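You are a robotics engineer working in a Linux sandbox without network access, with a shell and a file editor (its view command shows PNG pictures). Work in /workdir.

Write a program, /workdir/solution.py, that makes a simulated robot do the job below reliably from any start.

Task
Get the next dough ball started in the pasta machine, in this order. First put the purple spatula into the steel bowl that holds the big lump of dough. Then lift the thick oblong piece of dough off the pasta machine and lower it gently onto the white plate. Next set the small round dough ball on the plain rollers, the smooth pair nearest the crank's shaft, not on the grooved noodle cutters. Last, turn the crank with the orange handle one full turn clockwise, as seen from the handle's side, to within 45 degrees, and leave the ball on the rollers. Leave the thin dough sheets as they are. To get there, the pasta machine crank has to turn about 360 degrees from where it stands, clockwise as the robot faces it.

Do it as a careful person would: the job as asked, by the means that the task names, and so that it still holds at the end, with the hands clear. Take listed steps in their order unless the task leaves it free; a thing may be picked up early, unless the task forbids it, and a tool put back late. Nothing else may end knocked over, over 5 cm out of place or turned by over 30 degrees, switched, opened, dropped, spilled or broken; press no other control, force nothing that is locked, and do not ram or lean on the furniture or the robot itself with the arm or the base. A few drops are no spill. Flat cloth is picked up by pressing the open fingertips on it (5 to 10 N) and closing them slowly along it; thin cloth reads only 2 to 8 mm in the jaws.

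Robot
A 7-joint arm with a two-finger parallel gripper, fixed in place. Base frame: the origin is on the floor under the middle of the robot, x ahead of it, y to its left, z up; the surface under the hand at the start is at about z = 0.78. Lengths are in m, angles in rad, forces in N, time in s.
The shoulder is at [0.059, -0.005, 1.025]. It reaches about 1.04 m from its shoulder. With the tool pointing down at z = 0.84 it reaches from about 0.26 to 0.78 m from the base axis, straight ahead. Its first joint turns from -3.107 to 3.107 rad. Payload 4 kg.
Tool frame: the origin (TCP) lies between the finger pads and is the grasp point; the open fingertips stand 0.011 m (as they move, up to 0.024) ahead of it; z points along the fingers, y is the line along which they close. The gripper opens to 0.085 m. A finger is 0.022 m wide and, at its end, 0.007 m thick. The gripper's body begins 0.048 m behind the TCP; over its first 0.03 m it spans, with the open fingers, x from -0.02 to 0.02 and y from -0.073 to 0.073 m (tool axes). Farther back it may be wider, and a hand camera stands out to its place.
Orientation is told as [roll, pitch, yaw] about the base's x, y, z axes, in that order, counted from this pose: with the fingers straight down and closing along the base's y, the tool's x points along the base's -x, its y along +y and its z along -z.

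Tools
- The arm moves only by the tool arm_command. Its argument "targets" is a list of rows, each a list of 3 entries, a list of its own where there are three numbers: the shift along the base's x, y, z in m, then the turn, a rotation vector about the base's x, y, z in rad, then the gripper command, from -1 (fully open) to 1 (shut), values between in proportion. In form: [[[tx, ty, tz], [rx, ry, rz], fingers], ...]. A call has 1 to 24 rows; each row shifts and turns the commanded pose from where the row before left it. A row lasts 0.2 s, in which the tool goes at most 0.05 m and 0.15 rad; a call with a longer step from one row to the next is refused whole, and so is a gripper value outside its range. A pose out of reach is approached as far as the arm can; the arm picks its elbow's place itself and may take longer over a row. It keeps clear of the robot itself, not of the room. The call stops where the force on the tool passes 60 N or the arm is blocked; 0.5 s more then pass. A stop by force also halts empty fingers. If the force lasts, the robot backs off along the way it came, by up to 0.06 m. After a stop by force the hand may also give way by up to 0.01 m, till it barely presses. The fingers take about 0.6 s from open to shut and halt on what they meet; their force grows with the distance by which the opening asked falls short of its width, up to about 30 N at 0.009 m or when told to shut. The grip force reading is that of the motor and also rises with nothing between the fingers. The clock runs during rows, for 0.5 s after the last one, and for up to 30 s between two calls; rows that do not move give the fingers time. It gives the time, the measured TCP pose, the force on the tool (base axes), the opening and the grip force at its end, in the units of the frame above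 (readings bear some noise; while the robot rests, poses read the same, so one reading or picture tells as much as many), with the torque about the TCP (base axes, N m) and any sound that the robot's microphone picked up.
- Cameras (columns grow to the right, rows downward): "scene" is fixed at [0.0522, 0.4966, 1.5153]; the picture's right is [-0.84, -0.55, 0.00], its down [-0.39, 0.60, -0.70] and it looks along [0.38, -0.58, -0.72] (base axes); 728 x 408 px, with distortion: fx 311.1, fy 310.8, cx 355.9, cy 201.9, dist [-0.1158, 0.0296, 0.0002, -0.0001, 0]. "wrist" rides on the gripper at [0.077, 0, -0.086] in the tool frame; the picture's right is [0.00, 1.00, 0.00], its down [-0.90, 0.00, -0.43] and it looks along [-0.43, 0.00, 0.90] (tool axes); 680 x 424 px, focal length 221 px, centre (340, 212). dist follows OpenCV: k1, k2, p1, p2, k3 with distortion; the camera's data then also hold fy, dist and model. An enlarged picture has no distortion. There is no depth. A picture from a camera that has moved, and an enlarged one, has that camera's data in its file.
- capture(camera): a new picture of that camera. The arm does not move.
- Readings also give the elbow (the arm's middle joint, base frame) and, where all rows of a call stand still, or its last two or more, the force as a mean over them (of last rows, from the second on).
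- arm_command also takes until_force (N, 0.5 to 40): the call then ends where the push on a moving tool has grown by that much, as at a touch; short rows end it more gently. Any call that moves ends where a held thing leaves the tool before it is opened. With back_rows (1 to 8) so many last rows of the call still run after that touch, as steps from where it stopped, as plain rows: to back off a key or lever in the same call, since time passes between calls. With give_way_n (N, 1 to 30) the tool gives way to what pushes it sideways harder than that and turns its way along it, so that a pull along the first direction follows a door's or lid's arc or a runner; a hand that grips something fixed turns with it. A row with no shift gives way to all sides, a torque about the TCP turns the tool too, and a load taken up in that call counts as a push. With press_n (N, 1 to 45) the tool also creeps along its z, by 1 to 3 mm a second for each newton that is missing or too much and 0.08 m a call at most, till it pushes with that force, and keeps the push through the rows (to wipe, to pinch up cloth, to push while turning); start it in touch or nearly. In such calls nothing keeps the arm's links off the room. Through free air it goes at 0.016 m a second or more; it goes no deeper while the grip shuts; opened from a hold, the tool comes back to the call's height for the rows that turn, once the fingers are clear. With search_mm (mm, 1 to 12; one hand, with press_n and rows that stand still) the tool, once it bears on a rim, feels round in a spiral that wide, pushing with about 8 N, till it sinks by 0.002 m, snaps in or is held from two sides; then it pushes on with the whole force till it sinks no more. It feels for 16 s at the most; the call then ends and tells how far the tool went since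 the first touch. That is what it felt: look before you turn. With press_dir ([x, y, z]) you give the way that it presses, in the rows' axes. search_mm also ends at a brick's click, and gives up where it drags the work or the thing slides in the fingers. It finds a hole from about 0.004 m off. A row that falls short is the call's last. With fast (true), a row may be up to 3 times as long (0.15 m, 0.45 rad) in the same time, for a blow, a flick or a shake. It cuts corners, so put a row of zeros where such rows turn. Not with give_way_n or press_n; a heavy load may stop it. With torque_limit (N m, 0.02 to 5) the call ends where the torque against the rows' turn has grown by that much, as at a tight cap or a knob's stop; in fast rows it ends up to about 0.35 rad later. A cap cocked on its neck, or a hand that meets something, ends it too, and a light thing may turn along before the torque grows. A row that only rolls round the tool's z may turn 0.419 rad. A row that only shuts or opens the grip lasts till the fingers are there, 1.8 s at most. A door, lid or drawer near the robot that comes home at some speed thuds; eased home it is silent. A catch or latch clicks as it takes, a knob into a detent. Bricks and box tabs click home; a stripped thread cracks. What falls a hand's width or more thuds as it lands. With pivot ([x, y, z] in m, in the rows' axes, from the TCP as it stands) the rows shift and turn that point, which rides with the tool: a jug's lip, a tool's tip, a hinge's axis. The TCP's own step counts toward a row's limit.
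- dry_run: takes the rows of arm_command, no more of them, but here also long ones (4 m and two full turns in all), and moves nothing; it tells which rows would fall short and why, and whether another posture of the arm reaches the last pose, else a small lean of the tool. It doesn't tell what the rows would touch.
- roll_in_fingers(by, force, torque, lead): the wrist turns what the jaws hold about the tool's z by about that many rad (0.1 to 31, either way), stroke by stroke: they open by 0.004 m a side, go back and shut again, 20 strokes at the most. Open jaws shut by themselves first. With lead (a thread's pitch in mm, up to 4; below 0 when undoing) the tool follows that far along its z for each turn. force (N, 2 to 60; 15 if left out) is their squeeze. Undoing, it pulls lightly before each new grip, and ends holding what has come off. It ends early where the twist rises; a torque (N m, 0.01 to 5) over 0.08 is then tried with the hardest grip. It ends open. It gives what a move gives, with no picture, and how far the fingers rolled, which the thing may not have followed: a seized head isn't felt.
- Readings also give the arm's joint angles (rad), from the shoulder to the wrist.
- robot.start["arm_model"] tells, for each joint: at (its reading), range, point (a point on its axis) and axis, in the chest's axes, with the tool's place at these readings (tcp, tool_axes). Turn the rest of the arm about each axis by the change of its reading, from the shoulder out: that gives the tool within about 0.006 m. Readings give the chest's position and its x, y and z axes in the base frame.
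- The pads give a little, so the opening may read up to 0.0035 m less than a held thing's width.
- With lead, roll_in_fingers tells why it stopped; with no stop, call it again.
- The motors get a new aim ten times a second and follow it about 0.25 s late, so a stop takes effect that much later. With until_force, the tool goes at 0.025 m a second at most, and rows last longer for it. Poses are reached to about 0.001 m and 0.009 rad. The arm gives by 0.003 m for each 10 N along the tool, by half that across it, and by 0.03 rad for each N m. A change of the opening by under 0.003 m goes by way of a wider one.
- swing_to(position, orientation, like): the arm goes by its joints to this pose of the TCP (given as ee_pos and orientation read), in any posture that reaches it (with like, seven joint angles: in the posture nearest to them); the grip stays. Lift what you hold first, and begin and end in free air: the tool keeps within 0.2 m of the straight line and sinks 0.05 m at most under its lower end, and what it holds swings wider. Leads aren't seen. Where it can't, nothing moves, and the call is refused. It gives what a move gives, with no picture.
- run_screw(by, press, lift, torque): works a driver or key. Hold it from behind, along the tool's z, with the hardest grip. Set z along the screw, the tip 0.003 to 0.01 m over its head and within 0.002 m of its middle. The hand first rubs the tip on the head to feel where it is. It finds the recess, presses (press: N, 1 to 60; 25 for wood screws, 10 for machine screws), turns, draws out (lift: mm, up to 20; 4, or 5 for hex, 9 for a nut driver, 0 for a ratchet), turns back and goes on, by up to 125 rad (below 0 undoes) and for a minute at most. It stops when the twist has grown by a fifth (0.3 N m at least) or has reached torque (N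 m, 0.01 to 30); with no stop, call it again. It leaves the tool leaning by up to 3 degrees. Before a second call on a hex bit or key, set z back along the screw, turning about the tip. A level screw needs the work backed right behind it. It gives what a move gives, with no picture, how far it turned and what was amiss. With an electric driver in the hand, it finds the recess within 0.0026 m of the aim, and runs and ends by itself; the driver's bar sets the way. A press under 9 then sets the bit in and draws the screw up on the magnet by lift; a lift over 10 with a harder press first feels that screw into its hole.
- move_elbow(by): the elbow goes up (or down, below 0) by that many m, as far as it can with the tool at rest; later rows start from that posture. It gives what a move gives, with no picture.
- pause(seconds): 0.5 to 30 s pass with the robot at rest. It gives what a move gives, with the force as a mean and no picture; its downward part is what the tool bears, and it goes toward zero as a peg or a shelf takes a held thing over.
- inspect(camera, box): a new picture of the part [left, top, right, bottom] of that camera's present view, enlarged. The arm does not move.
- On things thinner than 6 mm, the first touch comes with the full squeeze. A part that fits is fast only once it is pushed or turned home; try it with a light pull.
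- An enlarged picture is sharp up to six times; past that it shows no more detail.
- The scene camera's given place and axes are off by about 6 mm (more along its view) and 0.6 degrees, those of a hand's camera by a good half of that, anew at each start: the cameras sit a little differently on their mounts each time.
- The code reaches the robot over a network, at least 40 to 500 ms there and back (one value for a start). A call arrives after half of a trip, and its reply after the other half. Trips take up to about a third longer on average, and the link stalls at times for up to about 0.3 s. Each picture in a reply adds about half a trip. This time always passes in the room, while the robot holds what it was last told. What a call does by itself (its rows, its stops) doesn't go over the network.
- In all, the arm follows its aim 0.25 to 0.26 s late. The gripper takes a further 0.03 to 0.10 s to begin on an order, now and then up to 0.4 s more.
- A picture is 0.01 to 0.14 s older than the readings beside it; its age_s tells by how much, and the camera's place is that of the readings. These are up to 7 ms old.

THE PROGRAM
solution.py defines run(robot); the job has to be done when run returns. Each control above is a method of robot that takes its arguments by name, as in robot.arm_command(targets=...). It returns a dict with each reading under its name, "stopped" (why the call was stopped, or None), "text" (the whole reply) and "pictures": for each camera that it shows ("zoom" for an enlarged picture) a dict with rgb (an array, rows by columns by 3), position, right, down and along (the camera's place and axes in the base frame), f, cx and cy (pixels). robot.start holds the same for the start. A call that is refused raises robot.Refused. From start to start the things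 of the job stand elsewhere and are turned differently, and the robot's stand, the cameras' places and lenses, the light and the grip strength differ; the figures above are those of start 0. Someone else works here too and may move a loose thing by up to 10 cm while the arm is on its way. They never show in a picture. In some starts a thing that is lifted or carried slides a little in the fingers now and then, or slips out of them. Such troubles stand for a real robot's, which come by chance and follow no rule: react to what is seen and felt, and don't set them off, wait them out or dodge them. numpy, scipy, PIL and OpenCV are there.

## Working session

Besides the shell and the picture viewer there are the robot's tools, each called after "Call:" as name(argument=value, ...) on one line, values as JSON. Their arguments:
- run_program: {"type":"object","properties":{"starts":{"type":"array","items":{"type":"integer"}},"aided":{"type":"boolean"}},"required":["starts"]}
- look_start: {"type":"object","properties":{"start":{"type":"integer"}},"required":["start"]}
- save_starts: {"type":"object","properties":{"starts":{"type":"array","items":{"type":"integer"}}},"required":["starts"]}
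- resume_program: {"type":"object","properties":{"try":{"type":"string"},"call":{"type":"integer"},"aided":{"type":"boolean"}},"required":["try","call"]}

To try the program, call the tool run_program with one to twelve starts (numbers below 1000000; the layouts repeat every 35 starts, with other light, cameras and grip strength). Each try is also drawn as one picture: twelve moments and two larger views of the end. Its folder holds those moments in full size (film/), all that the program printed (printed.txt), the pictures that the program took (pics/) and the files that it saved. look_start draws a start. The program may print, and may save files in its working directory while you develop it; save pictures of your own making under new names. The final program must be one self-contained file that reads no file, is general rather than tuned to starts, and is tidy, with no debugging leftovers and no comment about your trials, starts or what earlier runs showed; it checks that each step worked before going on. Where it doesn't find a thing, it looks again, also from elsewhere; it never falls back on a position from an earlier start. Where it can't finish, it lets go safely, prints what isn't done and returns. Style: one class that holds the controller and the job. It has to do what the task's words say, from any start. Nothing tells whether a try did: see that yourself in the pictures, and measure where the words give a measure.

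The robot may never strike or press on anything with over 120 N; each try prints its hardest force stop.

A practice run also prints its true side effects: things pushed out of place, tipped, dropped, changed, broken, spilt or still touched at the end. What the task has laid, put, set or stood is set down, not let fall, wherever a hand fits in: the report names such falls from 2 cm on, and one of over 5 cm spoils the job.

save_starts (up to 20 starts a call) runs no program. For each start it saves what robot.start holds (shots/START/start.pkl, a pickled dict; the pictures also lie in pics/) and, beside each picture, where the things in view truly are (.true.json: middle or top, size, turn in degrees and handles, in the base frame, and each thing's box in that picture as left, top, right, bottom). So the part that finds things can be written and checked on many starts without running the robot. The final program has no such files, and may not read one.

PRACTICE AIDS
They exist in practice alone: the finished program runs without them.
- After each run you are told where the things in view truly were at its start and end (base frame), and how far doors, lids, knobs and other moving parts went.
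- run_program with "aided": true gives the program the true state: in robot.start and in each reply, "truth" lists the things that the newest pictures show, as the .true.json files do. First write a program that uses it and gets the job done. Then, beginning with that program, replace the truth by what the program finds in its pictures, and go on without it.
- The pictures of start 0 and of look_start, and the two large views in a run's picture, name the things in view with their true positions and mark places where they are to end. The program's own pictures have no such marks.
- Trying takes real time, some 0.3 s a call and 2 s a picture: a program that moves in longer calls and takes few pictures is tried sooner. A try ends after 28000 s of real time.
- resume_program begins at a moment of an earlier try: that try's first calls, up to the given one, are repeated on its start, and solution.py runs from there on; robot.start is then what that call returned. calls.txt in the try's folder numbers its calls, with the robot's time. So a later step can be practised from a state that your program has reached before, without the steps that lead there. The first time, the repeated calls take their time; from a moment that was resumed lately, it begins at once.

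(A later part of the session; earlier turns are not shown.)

```bash
cd /workdir && cat src/20_views.py src/30_find.py
```

```text
    # ---- Pictures ----

    @staticmethod
    def colour_cast(pictures):
        """How far a camera leans from blue to red, read off the green wall and cloth."""
        pixels = np.concatenate([picture["rgb"][::3, ::3].reshape(-1, 3) for picture in pictures])
        red, green, blue = np.log(pixels.T + 8.0)
        leans = (red - blue)[(green - np.maximum(red, blue) > 0.2) & (green > np.log(70))]
        return float(np.median(leans)) if len(leans) else 0.0

    def view(self, picture, on_hand=True):
        """A picture as balanced log colours, with its camera corrected for the mount's error."""
        u, _, vt = np.linalg.svd(np.c_[picture["right"], picture["down"], picture["along"]])
        axes, pos = u @ vt, np.array(picture["position"], float)
        if on_hand:
            pos, axes = pos + axes @ self.mount_error[:3], axes @ turn(self.mount_error[3:])
        cast = self.cast if on_hand else self.colour_cast([picture])
        smooth = cv2.GaussianBlur(np.float32(picture["rgb"]), (0, 0), 0.8)
        red, green, blue = cv2.split(np.log((smooth + 8) / 255))
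        return SimpleNamespace(
            grey=cv2.cvtColor(picture["rgb"], cv2.COLOR_RGB2GRAY), pos=pos, axes=axes,
            light=green, redness=red - green - cast / 2, warmth=red - blue - cast,
            focal=np.array([picture["f"], picture.get("fy", picture["f"])]),
            centre=np.array([picture["cx"], picture["cy"]]) - 0.5,
            dist=np.array(picture.get("dist", np.zeros(5)), float),
            jaws=self.width / OPEN if on_hand else None)

    @staticmethod
    def coloured(view, colour):
        """The pixels of a view that have a named colour."""
        light, redness, warmth = view.light, view.redness, view.warmth
        if colour == "purple":
            return (redness > 0.12) & (warmth < 0.05 + 0.33 * redness) & (light + redness > -1.2)
        if colour == "dusky":  # purple even in deep shade, but dark wood too
            return (redness > 0.03) & ((warmth < 0.1 + 0.33 * redness) | (light < -1.1))
        if colour == "orange":
            return (warmth + np.maximum(redness, 0) > 0.95) & (redness > -0.3) & (light > -0.95)
        if colour == "white":
            return (abs(redness) < 0.2) & (abs(warmth) < 0.17) & (light > -0.55)
        return (warmth > 0.21) & (warmth < 0.85) & (redness < 0.14) & (light > -0.9)

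    @staticmethod
    def slopes(view, points):
        local = (points - view.pos) @ view.axes
        return np.clip(local[..., :2] / np.maximum(local[..., 2:], 1e-3), -2, 2)

    def project(self, view, points):
        slopes = self.slopes(view, points)
        r2 = (slopes ** 2).sum(-1, keepdims=True)
        return slopes * (1 + view.dist[0] * r2 + view.dist[1] * r2 ** 2) * view.focal + view.centre

    @staticmethod
    def rays(view, pixels):
        bent = (pixels - view.centre) / view.focal
        slopes = bent
        for _ in range(6 if view.dist.any() else 0):
            r2 = (slopes ** 2).sum(-1, keepdims=True)
            slopes = bent / (1 + view.dist[0] * r2 + view.dist[1] * r2 ** 2)
        return unit(np.c_[slopes, np.ones(len(slopes))]) @ view.axes.T

    def seen(self, view, points):
        """Which points lie in a view and are not hidden by the fingers."""
        pixels = self.project(view, points)
        inside = ((pixels >= 0) & (pixels <= np.array(view.grey.shape[::-1]) - 1)).all(-1)
        if view.jaws is None:
            return inside
        slopes = self.slopes(view, points)
        aside, low = abs(slopes[..., 0]) - 0.33 * view.jaws, slopes[..., 1]
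        hand_begins = np.where(aside < -0.02, 0.6, 0.065 + 0.5 * np.maximum(aside - 0.08, 0))
        return inside & (low < hand_begins)

    def sample(self, view, image, points):
        """An image of a view read where some points appear in it."""
        pixels = self.project(view, points)
        return ndimage.map_coordinates(np.float32(image), [pixels[..., 1], pixels[..., 0]],
                                       order=1, mode="nearest")

    def share(self, views, colour, points):
        """For each point, the share of the views that see it in which it has a colour."""
        seen = np.array([self.seen(view, points) for view in views])
        hits = np.array([self.sample(view, self.coloured(view, colour), points) for view in views])
        return (seen * hits).sum(0) / np.maximum(seen.sum(0), 1)

    def photo(self):
        return self.robot.capture(camera="wrist")["pictures"]["wrist"]

    def look(self):
        return self.view(self.photo())

    def close_up(self, point, radius):
        """An enlarged hand camera picture of what lies within a radius of a point."""
        frame = self.view(self.robot.start["pictures"]["wrist"])
        height, width = frame.grey.shape
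        frame.pos, frame.axes = self.pos + self.axes @ CAMERA_AT, self.axes @ self.camera_axes
        pixels = self.project(frame, point + radius * np.r_[frame.axes.T, -frame.axes.T])
        low = np.clip(pixels.min(0), 0, [width - 40, height - 40])
        high = np.clip(pixels.max(0), low + 40, [width, height])
        reply = self.robot.inspect(camera="wrist", box=[int(v) for v in (*low, *high)])
        return self.view(reply["pictures"]["zoom"])

    def calibrate(self, pictures):
        """Fit the hand camera's mount and the table's height to features seen from many poses."""
        self.mount_error, self.cast = np.zeros(6), self.colour_cast(pictures)
        sift = cv2.SIFT_create(contrastThreshold=0.015, enable_precise_upscale=True)
        views, marks, looks, pairs = [self.view(picture) for picture in pictures], [], [], []
        for view in views:
            keys, patterns = sift.detectAndCompute(view.grey, None)
            marks.append(self.rays(view, np.array([key.pt for key in keys])) @ view.axes)
            looks.append(np.sqrt(patterns / patterns.sum(1, keepdims=True)))
        for i, j in itertools.combinations(range(len(views)), 2):
            pairs += [(i, j, marks[i][best.queryIdx], marks[j][best.trainIdx])
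                      for best, second in cv2.BFMatcher().knnMatch(looks[i], looks[j], 2)
                      if best.distance < 0.78 * second.distance]
        one, other, mark, other_mark = map(np.array, zip(*pairs))
        places, axes = np.array([v.pos for v in views]), np.array([v.axes for v in views])

        def crossings(error):
            """Of each pair of rays: the miss in pixels, the nearer range, the angle, the height."""
            origins, turned = places + axes @ error[:3], axes @ turn(error[3:])
            a = np.einsum("nij,nj->ni", turned[one], mark)
            b = np.einsum("nij,nj->ni", turned[other], other_mark)
            base, normal = origins[other] - origins[one], np.cross(a, b)
            angle = np.linalg.norm(normal, axis=1) + 1e-9
            far_a, far_b = ((np.cross(base, ray) * normal).sum(1) / angle ** 2 for ray in (b, a))
            gap = (base * normal).sum(1) / angle
            miss = gap / (np.hypot(far_a, far_b) + 1e-9) * views[0].focal[0]
            return miss, np.minimum(far_a, far_b), angle, origins[one, 2] + far_a * a[:, 2]

        error = np.zeros(6)
        miss, distance, angle, _ = crossings(error)
        usable = (abs(miss) < 12) & (distance > 0.15) & (distance < 1.5) & (angle > 0.05)
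        for scale in (3, 1, 0.4, 0.3):
            error = least_squares(lambda e: np.r_[crossings(e)[0][usable], 60 * e], error,
                                  loss="cauchy", f_scale=scale, x_scale=0.003).x
        self.mount_error = error
        miss, _, angle, height = crossings(error)
        usable &= (abs(miss) < 0.8) & (angle > 0.25)
        height = height[usable & (abs(height - self.table) < 0.05)]
        if len(height) > 30:
            near = abs(height[:, None] - height) < 0.004
            self.table = float(np.median(height[near[near.sum(1).argmax()]]))

    # ---- Finding things ----

    def patches(self, view, colour, least=30):
        """The rays and mean redness of each whole patch of a colour in a view."""
        mask = np.uint8(self.coloured(view, colour))
        mask = cv2.morphologyEx(mask, cv2.MORPH_CLOSE, np.ones((5, 5)))
        count, labels, stats, _ = cv2.connectedComponentsWithStats(mask)
        for label in 1 + np.flatnonzero(stats[1:count, cv2.CC_STAT_AREA] >= least):
            patch = labels == label
            if not (patch[[0, -1]].any() or patch[:, [0, -1]].any()):
                yield self.rays(view, np.argwhere(patch)[:, ::-1]), view.redness[patch].mean()

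    @staticmethod
    def outline(view, rays, height):
        """A patch as it would lie at a height: its middle, long direction, length and width."""
        if rays[:, 2].max() > -0.2 or view.pos[2] < height + 0.03:
            return None
        points = view.pos + rays * (height - view.pos[2]) / rays[:, 2:]
        areas = (rays @ view.axes[:, 2] / -rays[:, 2]) ** 3
        middle = np.average(points, 0, areas)
        along = np.r_[np.linalg.eigh(np.cov(points[:, :2].T, aweights=areas))[1][:, 1], 0]
        s, t = (points - middle) @ along, (points - middle) @ np.cross(UP, along)
        area = areas.sum() * (height - view.pos[2]) ** 2 / view.focal.prod()
        return SimpleNamespace(middle=middle, along=along, s=s, t=t, length=np.ptp(s),
                               width=np.ptp(t), solid=area > 0.4 * np.ptp(s) * np.ptp(t))

    def find_spatula(self, views):
        """The spatula's middle and the direction from there to its handle's end, or None."""
        sights = []
        for view in views:
            for rays, _ in self.patches(view, "purple", 100):
                shape = self.outline(view, rays, self.table + 0.006)
                if shape is None or not (0.2 < shape.length < 0.55 and shape.width > 0.03):
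                    continue
                share = (shape.s - shape.s.min()) / shape.length
                if shape.t[share > 0.6].std() > shape.t[share < 0.4].std():
                    share = 1 - share
                stem = (share > 0.55) & (share < 0.95)
                line = np.polyfit(shape.s[stem], shape.t[stem], 1)
                across = np.cross(UP, shape.along)
                ends = [shape.middle + s * shape.along + np.polyval(line, s) * across
                        for s in shape.s[[share.argmin(), share.argmax()]]]
                sights.append((view.pos, np.array(ends)))
        poses = [(0.008, ends) for _, ends in sights]
        for one, other in itertools.combinations(sights, 2):
            eyes = np.array([one[0], other[0]])
            if np.linalg.norm(eyes[0] - eyes[1]) > 0.05:
                rays = unit(np.stack([one[1], other[1]], 1) - eyes)
                ends = np.array([meet(eyes, pair) for pair in rays])
                misses = np.linalg.norm(np.cross(ends[:, None] - eyes, rays), axis=-1)
                poses.append((misses.max(), ends))
        poses = [(doubt + abs(np.linalg.norm(ends[1] - ends[0]) - SPATULA_LENGTH) / 2, ends)
                 for doubt, ends in poses if ends[:, 2].min() > self.table - 0.02]
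        doubt, ends = min(poses, key=lambda pose: pose[0], default=(1, None))
        if doubt > 0.016:
            return self.find_shaded_spatula(views)
        return ends.mean(0), unit(ends[1] - ends[0])

    def most_purple(self, views):
        """The place on the table that shows the most purple, or None."""
        grid = level_grid(self.shoulder * FLAT + (self.table + 0.004) * UP, 0.9, 0.01)
        purple = ndimage.gaussian_filter(self.share(views, "purple", grid), 3)
        return grid.reshape(-1, 3)[purple.argmax()] if purple.max() > 0.1 else None

    def find_shaded_spatula(self, views):
        """The spatula flat on the table, matched by its shape as part of it may be in the shade."""
        spot = self.most_purple(views)
        if spot is None:
            return None
        grid, stamp = level_grid(spot, 0.24, 0.003), level_grid(np.zeros(3), 0.15, 0.003)
        purple, dusky = (np.float32(self.share(views, name, grid)) for name in ("purple", "dusky"))
        best, found = 1.75, None
        for along in heading(np.arange(0, 2 * np.pi, np.pi / 90)):
            s, t = stamp @ along, stamp @ np.cross(UP, along)
            core = (abs(s) < 0.13) & (abs(t) < np.where(s < -0.05, 0.02, 0.007))
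            hull = (abs(s) < 0.14) & (abs(t) < np.where(s < -0.015, 0.035, 0.014))
            match = (cv2.filter2D(dusky, -1, core / core.sum())
                     + cv2.filter2D(purple, -1, hull / (purple.sum() + 1)))
            if match.max() > best:
                best, found = match.max(), (grid.reshape(-1, 3)[match.argmax()], along)
        return found

    def ring_score(self, views, channel, centres, radius, gap, sphere):
        """How fully a channel drops outward across a circle about each centre, at most 1."""
        angles = np.linspace(0, 2 * np.pi, 32 if sphere else 64, endpoint=False)
        total, count = 0, 10
        for view in views:
            spokes = heading(angles)
            if sphere:
                sight = unit(centres - view.pos)[:, None]
                side = unit(np.cross(sight, view.axes[:, 0]))
                spokes = spokes[:, :1] * side + spokes[:, 1:2] * np.cross(sight, side)
            inner, outer = (centres[:, None] + (radius + d) * spokes for d in (-gap, gap))
            seen = self.seen(view, inner) & self.seen(view, outer)
            image = channel(view)
            drop = self.sample(view, image, inner) - self.sample(view, image, outer)
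            total, count = total + (seen * drop / (abs(drop) + 0.1)).sum(1), count + seen.sum(1)
        return total / count

    def find_round(self, views, around, half, colour, channel, radius, least=0.25, sphere=False):
        """The centre of a round thing level with `around` and within `half` of it, or None."""
        cell = min(radius / 4, 0.01)
        grid = level_grid(around, half, cell)
        filled = ndimage.uniform_filter(self.share(views, colour, grid), int(radius / cell))
        centres = grid[(filled > 0.25) | (half < 1.5 * radius)]
        for gap in (cell, 0.004, 0.0025):
            if not len(centres):
                return None
            scores = self.ring_score(views, channel, centres, radius, gap, sphere)
            if gap == cell and scores.max() < least:
                return None
            near_best = flat_distance(centres, centres[scores.argmax()]) < 2 * gap
            weights = np.maximum(scores - 0.85 * scores.max(), 0) * near_best
            found = np.average(centres, 0, weights + 1e-12)
            centres = level_grid(found, 1.5 * gap, gap / 4).reshape(-1, 3)
        return found

    def ring_stays(self, centre, radius, channel, tolerance):
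        """Whether a new picture shows a round thing no farther than a tolerance from its place."""
        centres = level_grid(centre, 0.12, 0.005).reshape(-1, 3)
        scores = self.ring_score([self.look()], channel, centres, radius, 0.005, False)
        in_place = scores[flat_distance(centres, centre) < tolerance].max()
        return in_place > max(0.88 * scores.max(), 0.2)

    def find_plate(self, views, around=None):
        """The centre of the plate's rim, near a place or anywhere on the table."""
        around, half = (self.table_middle(), TABLE_HALF) if around is None else (around, 0.13)
        around = around * FLAT + (self.table + PLATE_HEIGHT) * UP
        return self.find_round(views, around, half, "white", lambda v: v.light, PLATE_RADIUS)

    def find_bowl(self, views, around=None):
        """The centre of the bowl's rim, near a place or anywhere on the table."""
        around, half = (self.table_middle(), TABLE_HALF) if around is None else (around, 0.13)
        around = around * FLAT + (self.table + BOWL_HEIGHT) * UP
        return self.find_round(views, around, half, "dough", lambda v: v.warmth, BOWL_RADIUS)

    def find_ball(self, views, around, half, least=0.45):
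        return self.find_round(views, around, half, "dough", lambda v: v.warmth + v.light / 2,
                               BALL_RADIUS, least, sphere=True)

    def find_oblongs(self, views, colour, size, slack, redness=(-9, 9)):
        """The things of a colour and size over the table, those that most views agree on first."""
        patches = [(view, rays) for view in views for rays, red in self.patches(view, colour)
                   if redness[0] < red < redness[1]]
        found = []
        for pair in itertools.combinations(patches, 2):
            eyes = np.array([view.pos for view, _ in pair])
            sights = unit(np.array([rays.mean(0) for _, rays in pair]))
            middle = meet(eyes, sights)
            miss = np.linalg.norm(np.cross(middle - eyes[0], sights[0]))
            if np.linalg.norm(np.cross(*sights)) < 0.15 or miss > 0.008:
                continue
            height = middle[2] - self.table
            if not -0.01 < height < 0.22 or flat_distance(middle, self.shoulder) > 0.9:
                continue
            one, other = (self.outline(view, rays, middle[2]) for view, rays in pair)
            if one and other and one.solid and other.solid:
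                misfit = miss + max(abs(shape.length - size[0]) + abs(shape.width - size[1])
                                    for shape in (one, other))
                along = unit(one.along + other.along * np.sign(one.along @ other.along))
                found.append(SimpleNamespace(misfit=misfit, middle=middle, along=along))
        found = [f for f in found if f.misfit < slack]

        def rank(thing):
            return -sum(flat_distance(thing.middle, f.middle) < 0.02 for f in found), thing.misfit

        return sorted(found, key=rank)

    def find_handle(self, views):
        return next(iter(self.find_oblongs(views, "orange", HANDLE_SIZE, 0.04, (0.15, 9))), None)

    def find_piece(self, views):
        others = [(self.ball, 0.03), (self.bowl, BOWL_RADIUS), (self.on_machine(self.handle), 0.06)]
        for piece in self.find_oblongs(views, "dough", PIECE_SIZE, 0.065):
            if all(other is None or flat_distance(piece.middle, other) > radius
                   for other, radius in others):
                return piece
        return None

    def edge_score(self, views, origin, yaw, offsets, gap):
        """How well the machine's long edges match some views, for each sideways offset."""
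        frame = turn(yaw * UP)
        along = np.linspace(-0.06, 0.06, 24)[:, None, None]
        lines = along * frame[:, 0] + MACHINE_EDGES @ frame[:, 1:].T
        points = origin + lines + np.reshape(offsets, (-1, 1, 1, 1)) * frame[:, 1]
        score = 0
        for view in views:
            image = view.light + view.redness / 2
            step = (self.sample(view, image, points + gap * frame[:, 1])
                    - self.sample(view, image, points - gap * frame[:, 1]))
            step = self.seen(view, points) * step / (abs(step) + 0.25)
            score = score + abs(step.reshape(len(points), 4, 6, -1).mean(2)).mean((1, 2))
        return score / len(views)

    def fit_machine(self, views, origin, yaw, half):
        """The origin and yaw near a guess at which the machine's edges match, or None."""
        offsets = np.arange(-half, half, 0.001)
        guesses = [(origin + up * UP, yaw + spin) for up in (-0.008, -0.004, 0, 0.004, 0.008)
                   for spin in np.arange(-6, 7) * 0.0125]
        scores = np.array([self.edge_score(views, *guess, offsets, 0.0012) for guess in guesses])
        best, k = np.unravel_index(scores.argmax(), scores.shape)
        origin, yaw = guesses[best]

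        def pose(x):
            aside = (offsets[k] + x[0] / 1000) * heading(yaw + np.pi / 2)
            return origin + aside + x[1] / 1000 * UP, yaw + x[2] / 100

        def cost(x):
            return 0.002 * x[1] ** 2 - self.edge_score(views, *pose(x), 0.0, 0.0007)[0]

        fit = minimize(cost, np.zeros(3), method="Nelder-Mead",
                       options={"initial_simplex": np.r_[np.eye(3), [np.zeros(3)]], "xatol": 0.03})
        return pose(fit.x) if -fit.fun > 0.4 else None
```

```bash
cd /workdir && cat src/40_plan.py src/50_look.py
```

```text
    # ---- Planning ----

    def lump_heights(self, views):
        """A map of the heights in the bowl, from the level at which the views' textures agree."""
        grid = level_grid(self.bowl * FLAT + self.table * UP, 0.116, 0.002)
        radii = flat_distance(grid, self.bowl)
        wall = np.interp(radii, *BOWL_WALL)
        textures = []
        for view in views:
            size = view.focal[0] / np.linalg.norm(self.bowl - view.pos) / 1000
            grey = np.float32(view.grey)
            fine, coarse = (cv2.GaussianBlur(grey, (0, 0), scale * size) for scale in (0.8, 4))
            texture = fine - coarse
            texture /= np.sqrt(cv2.GaussianBlur(texture ** 2, (0, 0), 4 * size) + 0.5)
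            spatula = ndimage.binary_dilation(self.coloured(view, "purple"), iterations=4)
            textures.append(texture * ~spatula)
        levels, agreement = np.arange(0, 0.125, 0.002), []
        for level in levels:
            points = grid + level * UP
            seen = [self.seen(view, points) * self.sample(view, texture, points)
                    for view, texture in zip(views, textures)]
            products = sum(a * b for a, b in itertools.combinations(seen, 2))
            agreement.append(ndimage.gaussian_filter(products, 2.5))
        heights = ndimage.median_filter(levels[np.argmax(agreement, 0)], 7)
        dough = self.share(views, "dough", grid + heights[..., None] * UP)
        lump = (ndimage.gaussian_filter(dough, 2) > 0.5) & (radii < 0.102)
        lump = ndimage.binary_opening(lump, iterations=4)
        if not lump.any():
            raise Mishap("no lump of dough is seen in the bowl")
        hull = cv2.convexHull(np.argwhere(lump)[:, ::-1].astype(np.int32))
        return np.maximum(wall, heights * cv2.fillConvexPoly(np.uint8(lump), hull, 1))

    @staticmethod
    def spatula_rests(heights):
        """Ways for the spatula to lie in the bowl, about the bowl's foot; deep ones cost least."""
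        blade = [(s, t) for s in np.arange(-0.122, -0.04, 0.01)
                 for t in (-0.027, -0.013, 0, 0.013, 0.027)]
        stem = [(s, t) for s in np.arange(-0.04, 0.134, 0.005) for t in (-0.009, 0.009)]
        s, t = np.array([(-0.133, -0.015), (-0.133, 0.015)] + blade + stem).T
        way, aside, out, pitch = (a.reshape(-1, 1) for a in np.meshgrid(
            np.arange(0, 2 * np.pi, np.pi / 16), np.arange(-0.07, 0.071, 0.01),
            np.arange(0.015, 0.07, 0.01), np.arange(0.05, 0.5, 0.075)))
        along, across = heading(way), heading(way + np.pi / 2)
        points = (out + s * np.cos(pitch))[..., None] * along + (aside + t)[..., None] * across
        radii = np.linalg.norm(points, axis=-1)
        cells = (points[..., :2].transpose(2, 0, 1) + 0.116) / 0.002
        floor = np.maximum(ndimage.map_coordinates(heights, cells, order=1),
                           np.interp(radii, *BOWL_WALL))
        level = (floor - s * np.sin(pitch)).max(1, keepdims=True) + SPATULA_THICKNESS / 2
        cost = level - 0.018 * np.sin(pitch) + 0.6 * np.maximum(np.hypot(out, aside) - 0.062, 0)
        return SimpleNamespace(middles=out * along[:, 0] + aside * across[:, 0] + level * UP,
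                               alongs=along[:, 0] * np.cos(pitch) + UP * np.sin(pitch),
                               costs=cost[:, 0] + (radii[:, s < -0.04].max(1) > 0.111))

    def spatula_rest(self, ahead):
        """The best place for the spatula in the bowl: its middle and the way to its handle's end.

        The hand, whose camera is `ahead` (1) or behind (-1) on that way, must reach the place,
        and the handle must leave room over the plate and the ball.
        """
        middles, alongs = self.bowl * FLAT + self.table * UP + self.rests.middles, self.rests.alongs
        spins = abs(wrap(bearing(ahead * alongs.T) - self.azimuth(self.bowl)))
        costs = self.rests.costs + (spins > SPIN_RANGE - 0.1)
        ends = middles + alongs * SPATULA_LENGTH / 2
        if self.plate is not None:
            costs += 0.3 * np.maximum(0.14 - flat_distance(ends, self.plate), 0)
        if self.ball is not None:
            way_in = self.ball - 0.07 * heading(self.azimuth(self.ball))
            costs += 0.3 * np.maximum(0.14 - flat_distance(ends, way_in), 0)
        for best in np.argsort(costs)[:2000]:
            if self.in_reach(middles[best] + 0.09 * UP, self.spatula_axes(alongs[best], ahead)):
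                return middles[best], alongs[best]
        raise Mishap("the bowl is out of reach")

    @staticmethod
    def spatula_axes(along, ahead):
        """Tool axes for a grip across the spatula's handle from above."""
        across = unit(np.cross(-UP, ahead * along))
        return np.c_[ahead * along, across, np.cross(ahead * along, across)]

    def obstacles(self):
        """Points on the things that stand high enough to be in the hand's way."""
        circle = heading(np.linspace(0, 2 * np.pi, 48))
        points = [np.zeros((1, 3))]
        if self.bowl is not None:
            points += [self.bowl + 0.126 * circle, self.bowl + 0.118 * circle - 0.04 * UP,
                       self.bowl + 0.05 * circle + 0.015 * UP]
        if self.plate is not None:
            points.append(self.plate + PLATE_RADIUS * circle - 0.01 * UP)
        if self.spatula is not None and self.spatula[0][2] > self.table + 0.04:
            middle, along = self.spatula
            points.append(middle + np.linspace(-0.5, 0.5, 20)[:, None] * SPATULA_LENGTH * along)
        if self.origin is not None:
            body = np.meshgrid(np.linspace(-0.09, 0.09, 10), np.linspace(-0.1, 0.05, 8),
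                               (-0.06, -0.02, 0.02))
            crank = np.linspace(SHAFT + (-0.1, 0, 0), self.handle + (0.045, 0, 0), 8)
            grip = self.handle + np.linspace((-0.04, 0.01, 0.01), (0.04, 0.01, 0.01), 5)
            points.append(self.on_machine(np.r_[np.stack(body, -1).reshape(-1, 3), crank, grip]))
        return np.concatenate(points)

    def roomiest(self, poses, back, enough=0.02):
        """The first of some poses that leaves the hand room, coming from `back` behind it."""
        obstacles, best, most = self.obstacles(), None, -np.inf
        swept = HAND_SPHERES[:, :3] - np.array([0, 0.03, 0.06])[:, None, None] * UP
        for pos, axes in poses:
            if self.in_reach(pos, axes) and self.in_reach(pos - back * axes[:, 2], axes):
                centres = pos + swept @ axes.T
                nearest = np.linalg.norm(centres[..., None, :] - obstacles, axis=-1).min(-1)
                room = (nearest - HAND_SPHERES[:, 3]).min()
                if room > most:
                    best, most = (pos, axes), room
                if room > enough:
                    break
        if best is None:
            raise Mishap("a place that the job needs is out of reach")
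        return best

    def on_machine(self, local):
        return self.origin + np.asarray(local) @ self.frame.T

    # ---- Looking ----

    def tour(self, facing):
        """Hand camera pictures of the table from five poses about a direction."""
        pictures = []
        self.rise()
        for side, out, height, spin, lean in TOUR:
            way = facing + side
            pos = self.shoulder * FLAT + out * heading(way) + (self.table + height) * UP
            go = self.move if pictures or self.origin is not None else self.swing
            go(pos, tool_axes(way + spin, lean, way))
            pictures.append(self.photo())
        return pictures

    def look_at(self, point, radius, distance, sides=(-0.05, 0.05), spin=None):
        """Close-ups of a place from above, from poses side by side."""
        views = []
        spin = self.azimuth(point) if spin is None else spin
        across, ahead = heading(spin - np.pi / 2), 0.055 if radius < 0.2 else 0.01
        for side in sorted(sides, key=lambda side: flat_distance(point - side * across, self.aim)):
            self.travel(*self.upright(point, spin, (ahead, side, distance)))
            views.append(self.close_up(point, radius))
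        return views

    def look_where_freed(self):
        """Views of the table under the place where a thing last left the hand."""
        return self.look_at(self.freed_at * FLAT + self.table * UP, 0.25, 0.24)

    def table_middle(self):
        return self.shoulder * FLAT + 0.45 * heading(self.facing) + self.table * UP

    def search(self, name, find):
        """Look for a thing all over the table, turning further each time."""
        for side in (0, 0.4, -0.4):
            found = find([self.view(picture) for picture in self.tour(self.facing + side)])
            if found is not None:
                return found
        raise Mishap(f"the {name} is nowhere to be seen")

    def survey(self):
        """Calibrate the hand camera and get a first idea of where everything is."""
        start = self.robot.start["pictures"]
        spot = self.most_purple([self.view(start["wrist"]), self.view(start["scene"], False)])
        if spot is not None:
            self.facing = self.azimuth(spot) + 0.1
        pictures = [start["wrist"]] + self.tour(self.facing)
        self.calibrate(pictures)
        views = [self.view(picture) for picture in pictures]
        self.spatula = self.find_spatula(views)
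        self.plate, self.bowl = self.find_plate(views), self.find_bowl(views)
        self.ball = self.find_ball(views, self.table_middle() + BALL_RESTING * UP, TABLE_HALF)
        handle = self.find_handle(views) or self.search("crank's handle", self.find_handle)
        self.locate_machine(handle)

    def locate_machine(self, handle):
        """Fit the machine's frame to its edges, starting from the crank's handle."""
        views = self.look_at(handle.middle, 0.07, 0.16, spin=self.facing)
        handle = self.find_handle(views) or handle
        yaw = bearing(handle.along * np.sign(handle.along @ heading(self.facing)))
        guess = handle.middle + HANDLE_BACK * heading(yaw) - 0.04 * heading(yaw + np.pi / 2)
        guess[2] = self.table + ROLLER_HEIGHT
        for radius, distance, half in ((0.17, 0.17, 0.12), (0.09, 0.13, 0.02)):
            views = self.look_at(guess, radius, distance, (-0.06, 0), yaw)
            fit = self.fit_machine(views, guess, yaw, half)
            if fit is None:
                raise Mishap("the pasta machine is not recognised")
            guess, yaw = fit
        self.yaw, self.frame = yaw, turn(yaw * UP)
        shaft = self.frame[:, 0]
        self.origin = guess + shaft * (HANDLE_BACK - (guess - handle.middle) @ shaft)
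        self.handle = (handle.middle - self.origin) @ self.frame
        if abs(np.linalg.norm((self.handle - SHAFT)[1:]) - CRANK_RADIUS) > 0.012:
            self.origin = None
            raise Mishap("the crank's handle does not fit the pasta machine")
        self.table = self.origin[2] - ROLLER_HEIGHT

    def locate_spatula(self):
        """Find the spatula from right above it; gives the views."""
        for _ in range(4):
            middle, along = self.spatula or self.search("spatula", self.find_spatula)
            views = self.look_at(middle, 0.25, 0.26, spin=bearing(self.outward(along, middle)))
            self.spatula = self.find_spatula(views)
            if self.spatula is not None and np.linalg.norm(self.spatula[0] - middle) < 0.04:
                return views
        raise Mishap("the spatula is not made out")

    def locate_bowl(self):
        """Find the bowl from close by; gives three views between which it has stood still."""
        for _ in range(4):
            if self.bowl is None:
                self.bowl = self.search("bowl", self.find_bowl)
            expected = self.bowl
            views = self.look_at(expected - 0.02 * UP, 0.14, 0.17, (-0.06, 0, 0.06))
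            first, last = (self.find_bowl([view], expected) for view in (views[0], views[-1]))
            self.bowl = last
            if first is None or last is None:
                continue
            if flat_distance(last, first) < 0.015 and flat_distance(last, expected) < 0.03:
                self.bowl = (first + last) / 2
                return views
        raise Mishap("the bowl is not made out")

    def locate_plate(self):
        for _ in range(2):
            if self.plate is None:
                self.plate = self.search("plate", self.find_plate)
            views = self.look_at(self.plate, 0.22, 0.22, (0,))
            self.plate = self.find_plate(views, self.plate)
            if self.plate is not None:
                return views
        raise Mishap("the plate is not made out")

    def find_stray_ball(self, views):
        """The ball wherever it has come to lie: as a patch of its own, or on the thin sheets."""
        for patch in self.find_oblongs(views, "dough", (2 * BALL_RADIUS,) * 2, 0.025):
            if patch.middle[2] < self.table + 2 * BALL_RADIUS:
                patch.middle[2] = self.table + BALL_RESTING
            ball = self.find_ball(views, patch.middle, 0.015, 0.4)
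            if ball is not None:
                return ball
        return self.find_ball(views, self.table_middle() + BALL_RESTING * UP, TABLE_HALF)

    def locate_ball(self):
        """Find the ball from close by: where it was, else where it left the hand, else anywhere."""
        for guess in (lambda: self.ball, lambda: self.find_stray_ball(self.look_where_freed()),
                      lambda: self.search("ball", self.find_stray_ball)):
            place = guess()
            if place is not None:
                views = self.look_at(place, 0.14, 0.22, (-0.04, 0.04))
                self.ball = self.find_ball(views, place, 0.12)
                if self.ball is not None:
                    return self.ball
        raise Mishap("the ball is not made out")

    def piece_on_guide(self):
        """How far along the rollers the piece's middle is, if it leans on the guide sheet."""
        views = self.look_at(self.origin, 0.1, 0.13, (-0.06, 0), self.yaw)
        along = np.arange(-0.09, 0.09, 0.001)
        lines = [[(x, y, 0.0087 - 0.84 * y) for x in along] for y in (-0.026, -0.016, -0.006)]
        dough = self.share(views, "dough", self.on_machine(lines)).mean(0)
        labels, count = ndimage.label(dough > 0.6)
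        runs = [along[labels == label] for label in range(1, count + 1)]
        run = max(runs, key=len, default=[])
        return run.mean() if 55 < len(run) < 100 else None

    def locate_piece(self):
        """The piece's middle and long direction where it has come to lie; steel may mirror it."""
        piece = self.find_piece(self.look_where_freed())
        piece = piece or self.search("oblong piece", self.find_piece)
        views = self.look_at(piece.middle, 0.11, 0.16, (-0.04, 0.04), self.yaw)
        middle = (self.find_piece(views) or piece).middle
        if middle[2] < self.table + 0.08:
            middle = middle * FLAT + (self.table + 0.01) * UP
        grid = level_grid(middle, 0.07, 0.002)
        labels, _ = ndimage.label(ndimage.binary_closing(self.share(views, "dough", grid) > 0.75))
        near = labels[(labels > 0) & (flat_distance(grid, middle) < 0.02)]
        points = grid[labels == np.bincount(near).argmax()] if len(near) else []
        if not 0.0008 < len(points) * 0.002 ** 2 < 0.008:
            raise Mishap("the oblong piece is not made out")
        return points.mean(0), np.linalg.eigh(np.cov(points.T))[1][:, 2]

    def read_crank(self):
        """Look at the crank's handle and bring the count of its turn up to date."""
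        for distance in (0.2, 0.26):
            views = self.look_at(self.on_machine(SHAFT + (-HANDLE_BACK, 0.02, 0)), 0.15, distance,
                                 (-0.06, 0.02), self.yaw)
            handle = self.find_handle(views)
            if handle is not None:
                _, y, z = (handle.middle - self.origin) @ self.frame - SHAFT
                _, y0, z0 = self.handle - SHAFT
                self.turned += wrap(np.arctan2(z, y) - np.arctan2(z0, y0) - self.turned)
                return
        raise Mishap("the crank's handle is not made out")
```

```bash
cd /workdir && cat src/60_job.py; cat dev/build.sh; cat dev/t16.py; cat dev/ed.py; cat dev/rp.py
```

```text
    # ---- The spatula ----

    def grasp_spatula(self):
        """Grip the spatula's handle near its middle or, with no room for that, drag it clear.

        Gives the camera's side (1 toward the handle's end) and the middle in the tool's frame.
        """
        views = self.locate_spatula()
        middle, along = self.spatula
        lying = middle[2] < self.table + 0.015
        if lying:
            middle = middle * FLAT + (self.table + SPATULA_THICKNESS / 2) * UP
            along = unit(along * FLAT)
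        spine = middle + np.linspace(-0.11, 0.12, 24)[:, None] * along
        square = self.spatula_axes(self.outward(along, middle), 1)
        pads = np.array([(x, y, 0) for x in (-0.01, 0.01) for y in (-0.022, 0.022)]) @ square.T

        def over_dough(point):
            return self.share(views, "dough", point + pads).max() > 0.5

        near = sorted((middle + out * along for out in (0.007, 0.025)), key=over_dough)
        far = [middle + out * along for out in (0.06, 0.09, 0.115)]
        options = [square @ turn((roll, pitch, 0)) @ turn(spin * UP)
                   for roll in (0, 0.25, -0.25, 0.45, -0.45)
                   for pitch in (0, 0.3, -0.3) for spin in (0, np.pi)]
        depth = tip_ahead(0.036) - SPATULA_THICKNESS / 2
        pos, axes = self.roomiest([(spot - depth * axes[:, 2], axes) for axes in options
                                   for spot in near + far], 0.1, 0.012)

        self.opening = 0.036
        self.travel(pos - 0.04 * axes[:, 2], axes)
        view = self.look()
        purple = self.sample(view, view.redness - np.maximum(view.warmth, 0), spine) > 0.05
        if purple[self.seen(view, spine)].mean() < 0.8:
            raise Mishap("the spatula has been moved")
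        self.approach(pos - 0.008 * axes[:, 2], axes)
        if self.shift(0.014 * axes[:, 2], 0.001, until_force=3):
            self.shift(-(0.003 if over_dough(pos + depth * axes[:, 2]) else 0.001) * axes[:, 2])
        self.take(0.0)
        if not 0.01 < self.width < 0.026:
            raise Mishap("the fingers did not get the spatula's handle")
        held = (middle - self.pos) @ axes

        if lying and (abs(held[0]) > 0.04 or axes[2, 2] > -0.99):
            return self.drag_clear(spine[:, None] + pads, views)
        self.shift(0.04 * UP, 0.01)
        if lying and all(self.dough_touches_spatula(view) for view in views):
            self.shake_off_dough()
        return np.sign(axes[:, 0] @ along), held

    def drag_clear(self, footprint, views):
        """Slide the spatula to where the hand has room, keeping off the thin sheets, and let go."""
        obstacles = self.obstacles()

        def room(offset):
            nearest = flat_distance(footprint[..., None, :] + offset, obstacles).min()
            return nearest - 0.5 * self.share(views, "dough", footprint + offset).mean()

        offset = max(0.08 * heading(np.arange(16) * np.pi / 8), key=room)
        self.shift(0.004 * UP)
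        self.shift(offset, 0.005, until_force=4)
        self.lower(0.01, 2)
        self.release(0.036)

    def dough_touches_spatula(self, view):
        purple = ndimage.binary_opening(self.coloured(view, "purple"), iterations=2)
        around = ndimage.binary_dilation(purple, iterations=4)
        return (around & self.coloured(view, "dough")).sum() > 50

    def shake_off_dough(self):
        """Jiggle the spatula upward, so that a sheet clinging to it slides off and stays put."""
        self.follow([(self.aim + (0.0004 * row + 0.025 * (row % 2)) * UP, self.aim_axes)
                     for row in range(1, 97)])

    def bowl_stays(self, tolerance):
        return self.ring_stays(self.bowl, BOWL_RADIUS, lambda view: view.warmth, tolerance)

    def glide_to_bowl(self, rest, spin, held):
        """Carry the spatula over its place, coming in level and just above the bowl's rim."""
        pos, axes = self.upright(rest * FLAT + (max(rest[2], self.bowl[2]) + 0.04) * UP, spin, held)
        pos += max(abs(axes[2, 0]) * SPATULA_LENGTH / 2 - 0.015, 0) * UP
        self.rise()
        way = (pos - self.aim) * FLAT
        self.move(pos - unit(way) * min(np.linalg.norm(way), 0.2), axes, 0.03)
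        self.move(pos, axes, 0.03)

    def move_spatula(self):
        views = self.locate_bowl()
        self.rests = self.rests or self.spatula_rests(self.lump_heights(views))
        hold = self.grasp_spatula() or self.grasp_spatula()
        if hold is None:
            raise Mishap("there is no room to grip the spatula")
        ahead, held = hold
        for _ in range(3):
            rest, slope = self.spatula_rest(ahead)
            axes = self.spatula_axes(slope, ahead)
            pos = rest - axes @ held
            self.glide_to_bowl(rest, bearing(ahead * slope), held)
            if self.bowl_stays(0.012):
                self.move(pos + 0.03 * UP, axes, 0.005)
                if self.lower(0.055, 2.5) and self.bowl_stays(0.02):
                    break
            self.locate_bowl()
        else:
            raise Mishap("the bowl does not stay in its place")
        if self.pos[2] > pos[2] + 0.015:
            self.lower(self.pos[2] - pos[2] - 0.005, 5)
        if self.pos[2] > pos[2] + 0.03:
            self.rests = None
            raise Mishap("the spatula finds no rest in the bowl")
        self.spatula = rest, slope
        self.release(0.032)

    def spatula_in_bowl(self):
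        """Whether, seen from above, most of the spatula lies within the bowl's rim."""
        views = self.look_at(self.bowl, 0.26, 0.26)
        self.spatula = self.find_spatula(views) or self.spatula
        self.bowl = self.find_bowl(views, self.bowl)
        if self.bowl is None:
            self.locate_bowl()
            views = self.look_at(self.bowl, 0.26, 0.26)
        grid = level_grid(self.bowl, 0.26, 0.002)
        radii = flat_distance(grid, self.bowl)[self.share(views, "purple", grid) > 0.25]
        return (radii < BOWL_RADIUS).sum() * 0.002 ** 2 > 0.003 and np.median(radii) < 0.1

    # ---- The oblong piece ----

    def pinch(self):
        """Pinch the dough between the fingertips, unless something hard is in there too."""
        self.pinches += 1
        self.take(2 * NIP)
        if self.squeeze > 20:
            self.taken_from = None
            raise Mishap("the fingers have caught something hard")

    def pinch_piece_on_guide(self, along):
        """Pinch the piece that leans on the guide sheet, with the hand tilted to match."""
        axes = turn(-0.384 * self.frame[:, 0]) @ tool_axes(self.yaw)
        guide = GUIDE_EDGE[1] + GUIDE_SLOPE * (-0.02 - GUIDE_EDGE[0])
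        tips = self.on_machine((along, -0.02, guide + 0.0055))
        self.opening = 0.044
        self.travel(tips - (tip_ahead(self.opening) + 0.04) * axes[:, 2], axes)
        self.shift(0.04 * axes[:, 2], 0.008)
        self.grip(0.036)
        self.shift(0.008 * axes[:, 2], 0.001, until_force=3)
        self.pinch()
        self.shift(self.frame @ (0.003, -0.005, 0.012), 0.003)
        self.shift(0.04 * UP, 0.01)

    def pinch_loose_piece(self):
        """Press the open fingertips on the piece wherever it lies and gather it up.

        They close along the rollers or the plate's rim, so as not to catch these, or else across
        the piece. Each further try is turned a little.
        """
        middle, along = self.locate_piece()
        self.opening = 0.075
        if middle[2] > self.table + 0.08:
            along, self.opening = self.frame[:, 1], 0.06
        elif flat_distance(middle, self.plate) < PLATE_RADIUS + 0.03:
            along = middle - self.plate
        sides = bearing(along) + np.roll([0, 0, 0.4, -0.4, 0.8, -0.8], -self.pinches)
        options = [tool_axes(side + flip) @ turn((0, pitch, 0))
                   for pitch in (0, 0.2, -0.2, 0.4, -0.4, 0.55, -0.55)
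                   for side in sides for flip in (0, np.pi)]
        pos, axes = self.roomiest([(middle - tip_ahead(self.opening) * axes[:, 2], axes)
                                   for axes in options], 0.1, 0.01)
        self.travel(pos - 0.03 * axes[:, 2], axes)
        self.shift(0.046 * axes[:, 2], 0.002, until_force=3)
        self.gather(0.012)
        self.shift(-0.002 * axes[:, 2])
        self.pinch()
        self.shift(-0.04 * axes[:, 2], 0.008)

    def move_piece(self):
        self.locate_plate()
        along = None if self.pinches else self.piece_on_guide()
        if along is None:
            self.pinch_loose_piece()
        else:
            self.pinch_piece_on_guide(along)
        if (self.pos - self.origin) @ self.frame[:, 1] < 0.15:
            for over_table in ((-0.005, 0.06, 0.09), (-0.03, 0.24, 0.09)):
                self.travel(*self.upright(self.on_machine(over_table), self.yaw), 0.03)

        for _ in range(3):
            way = self.azimuth(self.plate)
            tips = self.plate * FLAT + (self.table + PLATE_FLOOR) * UP
            options = [tool_axes(way + spin, lean, way) for lean in (0, -0.1, 0.1, -0.2, 0.2, -0.3)
                       for spin in (0, 0.6, -0.6, 1.2, -1.2)]
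            pos, axes = self.roomiest([(tips - tip_ahead(0.01) * axes[:, 2], axes)
                                       for axes in options], 0)
            self.travel(pos + 0.16 * UP, axes, 0.03)
            if self.plate_stays():
                self.approach(pos + 0.04 * UP, axes)
                if self.lower(0.06, 2) and self.plate_stays():
                    return self.release(0.05)
            self.locate_plate()
        raise Mishap("the oblong piece finds no rest on the plate")

    def plate_stays(self):
        return self.ring_stays(self.plate, PLATE_RADIUS, lambda view: view.light, 0.015)

    def piece_on_plate(self):
        views = self.locate_plate()
        grid = level_grid(self.plate - 0.005 * UP, 0.1, 0.002)
        radii = flat_distance(grid, self.plate)[self.share(views, "dough", grid) > 0.5]
        return (radii < 0.08).sum() * 0.002 ** 2 > 0.001 and np.median(radii) < 0.06

    # ---- The ball ----

    def ball_grip(self, ball):
        """A pose with the ball between the fingers; on the machine they close along the rollers."""
        if ball[2] > self.table + 0.08:
            spin = bearing(self.outward(self.frame[:, 1], ball))
            return self.upright(ball, spin, (0, 0, BALL_DEPTH))
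        options = [tool_axes(self.azimuth(ball) + side, lean, self.azimuth(ball) + side)
                   for lean in np.arange(0, 0.8, 0.05)
                   for side in sorted(np.arange(-1.5, 1.6, 0.25), key=abs)]
        return self.roomiest([(ball - BALL_DEPTH * axes[:, 2], axes) for axes in options], 0.12)

    def move_ball(self):
        pos, axes = self.ball_grip(self.locate_ball())
        self.opening = 0.06
        self.travel(pos - 0.06 * axes[:, 2], axes)
        ball = self.find_ball([self.close_up(self.ball, 0.05)], self.ball, 0.02, 0.17)
        if ball is None or flat_distance(ball, self.ball) > 0.01:
            raise Mishap("the ball has been moved")
        self.shift((ball - self.ball) / 2 + 0.03 * axes[:, 2], 0.01)
        if self.shift(0.03 * axes[:, 2], 0.004, until_force=3):
            self.shift(-0.003 * axes[:, 2])
        self.ball = None
        self.take(0.027)
        self.shift(-0.03 * axes[:, 2], 0.008)
        self.rise(0.02)

        seat = self.on_machine(BALL_SEAT)
        self.travel(*self.ball_grip(seat + 0.025 * UP), 0.03)
        if not self.lower(0.035, 1.5):
            raise Mishap("the rollers are not felt under the ball")
        self.ball = seat
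        self.release(0.05)

    def ball_on_rollers(self):
        seat = self.on_machine(BALL_SEAT)
        views = self.look_at(seat, 0.09, 0.13, (-0.03, 0.03), self.yaw)
        ball = self.find_ball(views, seat, 0.08, 0.38)
        if ball is None:
            return False
        self.ball = ball
        along, across, _ = abs((ball - seat) @ self.frame)
        return along < 0.055 and across < 0.016

    # ---- The crank ----

    def crank_pose(self, turned, tilt):
        """The hand on the handle at a turn of the crank, tilted about the handle."""
        shaft, side = self.frame[:, 0], self.frame[:, 1]
        grip = SHAFT + turn((turned, 0, 0)) @ (self.handle - SHAFT) - (0.008, 0, 0)
        return self.on_machine(grip), turn(tilt * shaft) @ turn(-0.2 * side) @ tool_axes(self.yaw)

    def turn_crank(self):
        """Turn the crank in strokes; the hand turns with the handle and grips anew for each."""
        self.read_crank()
        strokes = int(np.ceil(abs(2 * np.pi - self.turned) / 0.8))
        ends = np.linspace(self.turned, 2 * np.pi, strokes + 1)
        tilt = None
        self.opening = 0.05
        for begin, end in zip(ends, ends[1:]):
            aside = (self.crank_pose(end, 0)[0] - self.origin) @ self.frame[:, 1]
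            first = min(np.arcsin((aside + 0.09) / HAND_LENGTH), (end - begin) / 2) - (end - begin)
            if tilt is None:
                pos, axes = self.crank_pose(begin, first)
                self.travel(pos - 0.05 * axes[:, 2], axes)
                if self.shift(0.05 * axes[:, 2], 0.005, until_force=8):
                    raise Mishap("the fingers met something at the crank's handle")
            else:
                self.follow([self.crank_pose(begin, t) for t in np.linspace(tilt, first, 8)[1:]])
            self.grip(0.0)
            if not 0.015 < self.width < 0.03:
                raise Mishap("the fingers did not get the crank's handle")
            self.follow([self.crank_pose(begin + t, first + t)
                         for t in np.linspace(0, end - begin, 11)[1:]])
            self.turned, tilt = end, first + end - begin
            self.grip(0.045)
        self.release(0.05)

    def crank_turned(self):
        self.read_crank()
        return abs(self.turned - 2 * np.pi) < 0.25

    # ---- The job ----

    def attempt(self, act, worked, highest):
        """Do a step until a look shows that it has worked. False if it never does.

        A thing that left the hand above the height `highest` is taken up and set down again.
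        """
        for tries_left in reversed(range(TRIES)):
            self.guarded(act)
            if self.guarded(worked) and (self.freed_at[2] < self.table + highest or tries_left < 2):
                return True
        return False

    def guarded(self, action):
        """Run an action; after any trouble, let go safely and get clear."""
        try:
            return action()
        except Exception as trouble:
            print(f"Starting over: {trouble}.")
            self.recover()
            return False

    def work(self):
        steps = [("find the pasta machine", self.survey, lambda: self.origin is not None, np.inf),
                 ("put the spatula into the bowl", self.move_spatula, self.spatula_in_bowl, 0.15),
                 ("lay the oblong piece on the plate", self.move_piece, self.piece_on_plate, 0.06),
                 ("set the ball on the plain rollers", self.move_ball, self.ball_on_rollers, 0.165),
                 ("turn the crank", self.turn_crank, self.crank_turned, np.inf),
                 ("leave the ball on the rollers", self.keep_ball, self.ball_on_rollers, np.inf)]
        while steps and self.attempt(*steps[0][1:]):
            steps.pop(0)
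        with suppress(Mishap):
            self.travel(*self.upright(self.table_middle() + 0.3 * UP, self.facing))
        undone = "; ".join(step[0] for step in steps)
        print(f"Not done: {undone}." if undone else "The job is done.")

    def keep_ball(self):
        if not self.ball_on_rollers():
            self.move_ball()


def run(robot):
    PastaJob(robot).work()
#!/bin/bash
cd /workdir
if [ "$1" = clean ]; then cat src/*.py > solution.py; elif [ "$1" = faults ]; then cat src/*.py dev/debug.py dev/faults.py > solution.py; else cat src/*.py dev/debug.py > solution.py; fi
python -c "import ast;ast.parse(open('solution.py').read())" && python -m pyflakes solution.py 2>/dev/null; wc -l solution.py
import sys,re; sys.path.insert(0,'dev')
from rp import *
import inspect as _i
src=''.join(open(f).read() for f in sorted(glob.glob('/workdir/src/*.py')))
body=src[src.index('    def find_shaded_spatula'):]; body=body[:body.index('\n\n')]
import textwrap
exec(textwrap.dedent(body).replace('1.75, None','-9, None').replace('return found','return found,best,purple.sum()*9e-6'))
def err(f,T):
    t=T['purple spatula']; c=np.array(t['centre']); a=heading(np.radians(t['yaw']))
    (m,al),b,ar=f
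    return '%.2f/%.0f(%+.0f %+.0f %+.0f)'%(b,ar*1e4,(m-c)@a*1e3,(m-c)@np.cross(UP,a)*1e3,np.degrees(wrap(bearing(al)-bearing(a))))
def shade(j,V,T,lo,hi):
    t=T['purple spatula']; c=np.array(t['centre']); a=heading(np.radians(t['yaw'])); out=[]
    for v in V:
        h,w=v.grey.shape; px=np.argwhere(np.ones((h,w)))[:,::-1]; r=j.rays(v,px); P=v.pos+r*(c[2]-v.pos[2])/np.minimum(r[:,2:],-1e-3)
        s=((P-c)@a).reshape(h,w); m=(s>lo)&(s<hi)&j.coloured(v,'purple')
        v=SimpleNamespace(**v.__dict__); v.light=np.where(m,-1.7,v.light).astype('f'); v.redness=np.where(m,0.2,v.redness).astype('f'); v.warmth=np.where(m,0.22,v.warmth).astype('f'); out.append(v)
    return out
for cs in ((70,72),(80,82),(84,86,88,90,92),(94,96,98,100,102)):
    j,V,I,T=rp('037_start22',*cs); t0=time.time(); print(cs,err(find_shaded_spatula(j,V),T),round(time.time()-t0,1))
for d in sorted(glob.glob('runs/036_*'))+sorted(glob.glob('runs/027_*'))[:4]:
    run=d[5:]; L=open(d+'/log.txt').read().split('\n'); C=calls(run); o=run[4:]
    n=[int(l.split()[0]) for l in L if '= locate_spatula' in l][0]; cs=[c for c in C if c<=n][-2:]
    j,V,I,T=rp(run,*cs)
    for lo,hi in ((9,9),(0.0,1),(-1,-0.07)): o+=' '+err(find_shaded_spatula(j,shade(j,V,T,lo,hi)),T)
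    j2,V,I,_=rp(run,2,4,6,8,10); j2.mount_error=j.mount_error; j2.table=j.table; j2.cast=j.cast
    o+=' tour '+err(find_shaded_spatula(j2,V),T)
    n=[int(l.split()[0]) for l in L if '= spatula_in_bowl' in l][-1]; cs=[c for c in C if c<=n][-2:]
    j,V,I,T=rp(run,*cs); o+=' bowl %.2f %.4f'%find_shaded_spatula(j,V)[1:]
    print(o)
def sub(f,a,b):
    f='/workdir/'+('src/' if f[0].isdigit() else '')+f; s=open(f).read(); assert s.count(a)==1,(f,a,s.count(a)); open(f,'w').write(s.replace(a,b))
def block(f,start,end,new):
    f='/workdir/'+('src/' if f[0].isdigit() else '')+f; s=open(f).read(); a=s.index(start); b=s.index(end,a+1) if end else len(s); open(f,'w').write(s[:a]+new+s[b:])
import sys,glob,pickle,time,os; sys.path.insert(0,'/workdir/dev')
from mont import mont
from types import SimpleNamespace
exec(''.join(open(f).read() for f in sorted(glob.glob('/workdir/src/*.py'))))
np.set_printoptions(suppress=True,precision=4,linewidth=170)
_S=pickle.load(open('/workdir/shots/0/start.pkl','rb'))
def rp(run,*calls):
    """job object in the state of the last call, views, rgbs, truth"""
    j=PastaJob(SimpleNamespace(start=_S)); V=[];I=[]
    for c in calls:
        d=pickle.load(open(f'/workdir/runs/{run}/v{c:03d}.pkl','rb')); p=d.pop('p'); T=d.pop('truth')
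        p['rgb']=cv2.imdecode(p['rgb'],1); j.__dict__.update(d); V.append(j.view(p)); I.append(p['rgb'])
    return j,V,I,T
def calls(run): return sorted(int(os.path.basename(f)[1:-4]) for f in glob.glob(f'/workdir/runs/{run}/v*.pkl'))
def paint(j,v,rgb):
    im=(rgb[...,::-1]*0.6).astype(np.uint8)
    for c,col in (('purple',(255,0,255)),('orange',(0,100,255)),('white',(255,255,255)),('dough',(0,255,255))):
        m=j.coloured(v,c); im[m]=im[m]*0.4+np.array(col)*0.6
    return im
def sheet(items,out='/tmp/m.png',cols=3,w=450,h=290):
    tiles=[]
    for name,im in items:
        s=min(w/im.shape[1],h/im.shape[0]); t=np.zeros((h,w,3),np.uint8); r=cv2.resize(im,None,fx=s,fy=s,interpolation=cv2.INTER_AREA)[:h,:w]; t[:r.shape[0],:r.shape[1]]=r
        cv2.putText(t,str(name),(3,14),0,0.5,(0,0,0),3); cv2.putText(t,str(name),(3,14),0,0.5,(0,255,255),1); tiles.append(t)
    while len(tiles)%cols: tiles.append(np.zeros((h,w,3),np.uint8))
    cv2.imwrite(out,np.vstack([np.hstack(tiles[i:i+cols]) for i in range(0,len(tiles),cols)]))
if __name__=='__main__':
    run=sys.argv[1]; cs=[int(c) for c in sys.argv[2:]]
    if len(cs)==2 and cs[1]<0: cs=[c for c in calls(run) if cs[0]<=c<=-cs[1]]
    j,V,I,T=rp(run,*cs); sheet([(c,i[...,::-1]) for c,i in zip(cs,I)],cols=min(3,len(cs)))
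```

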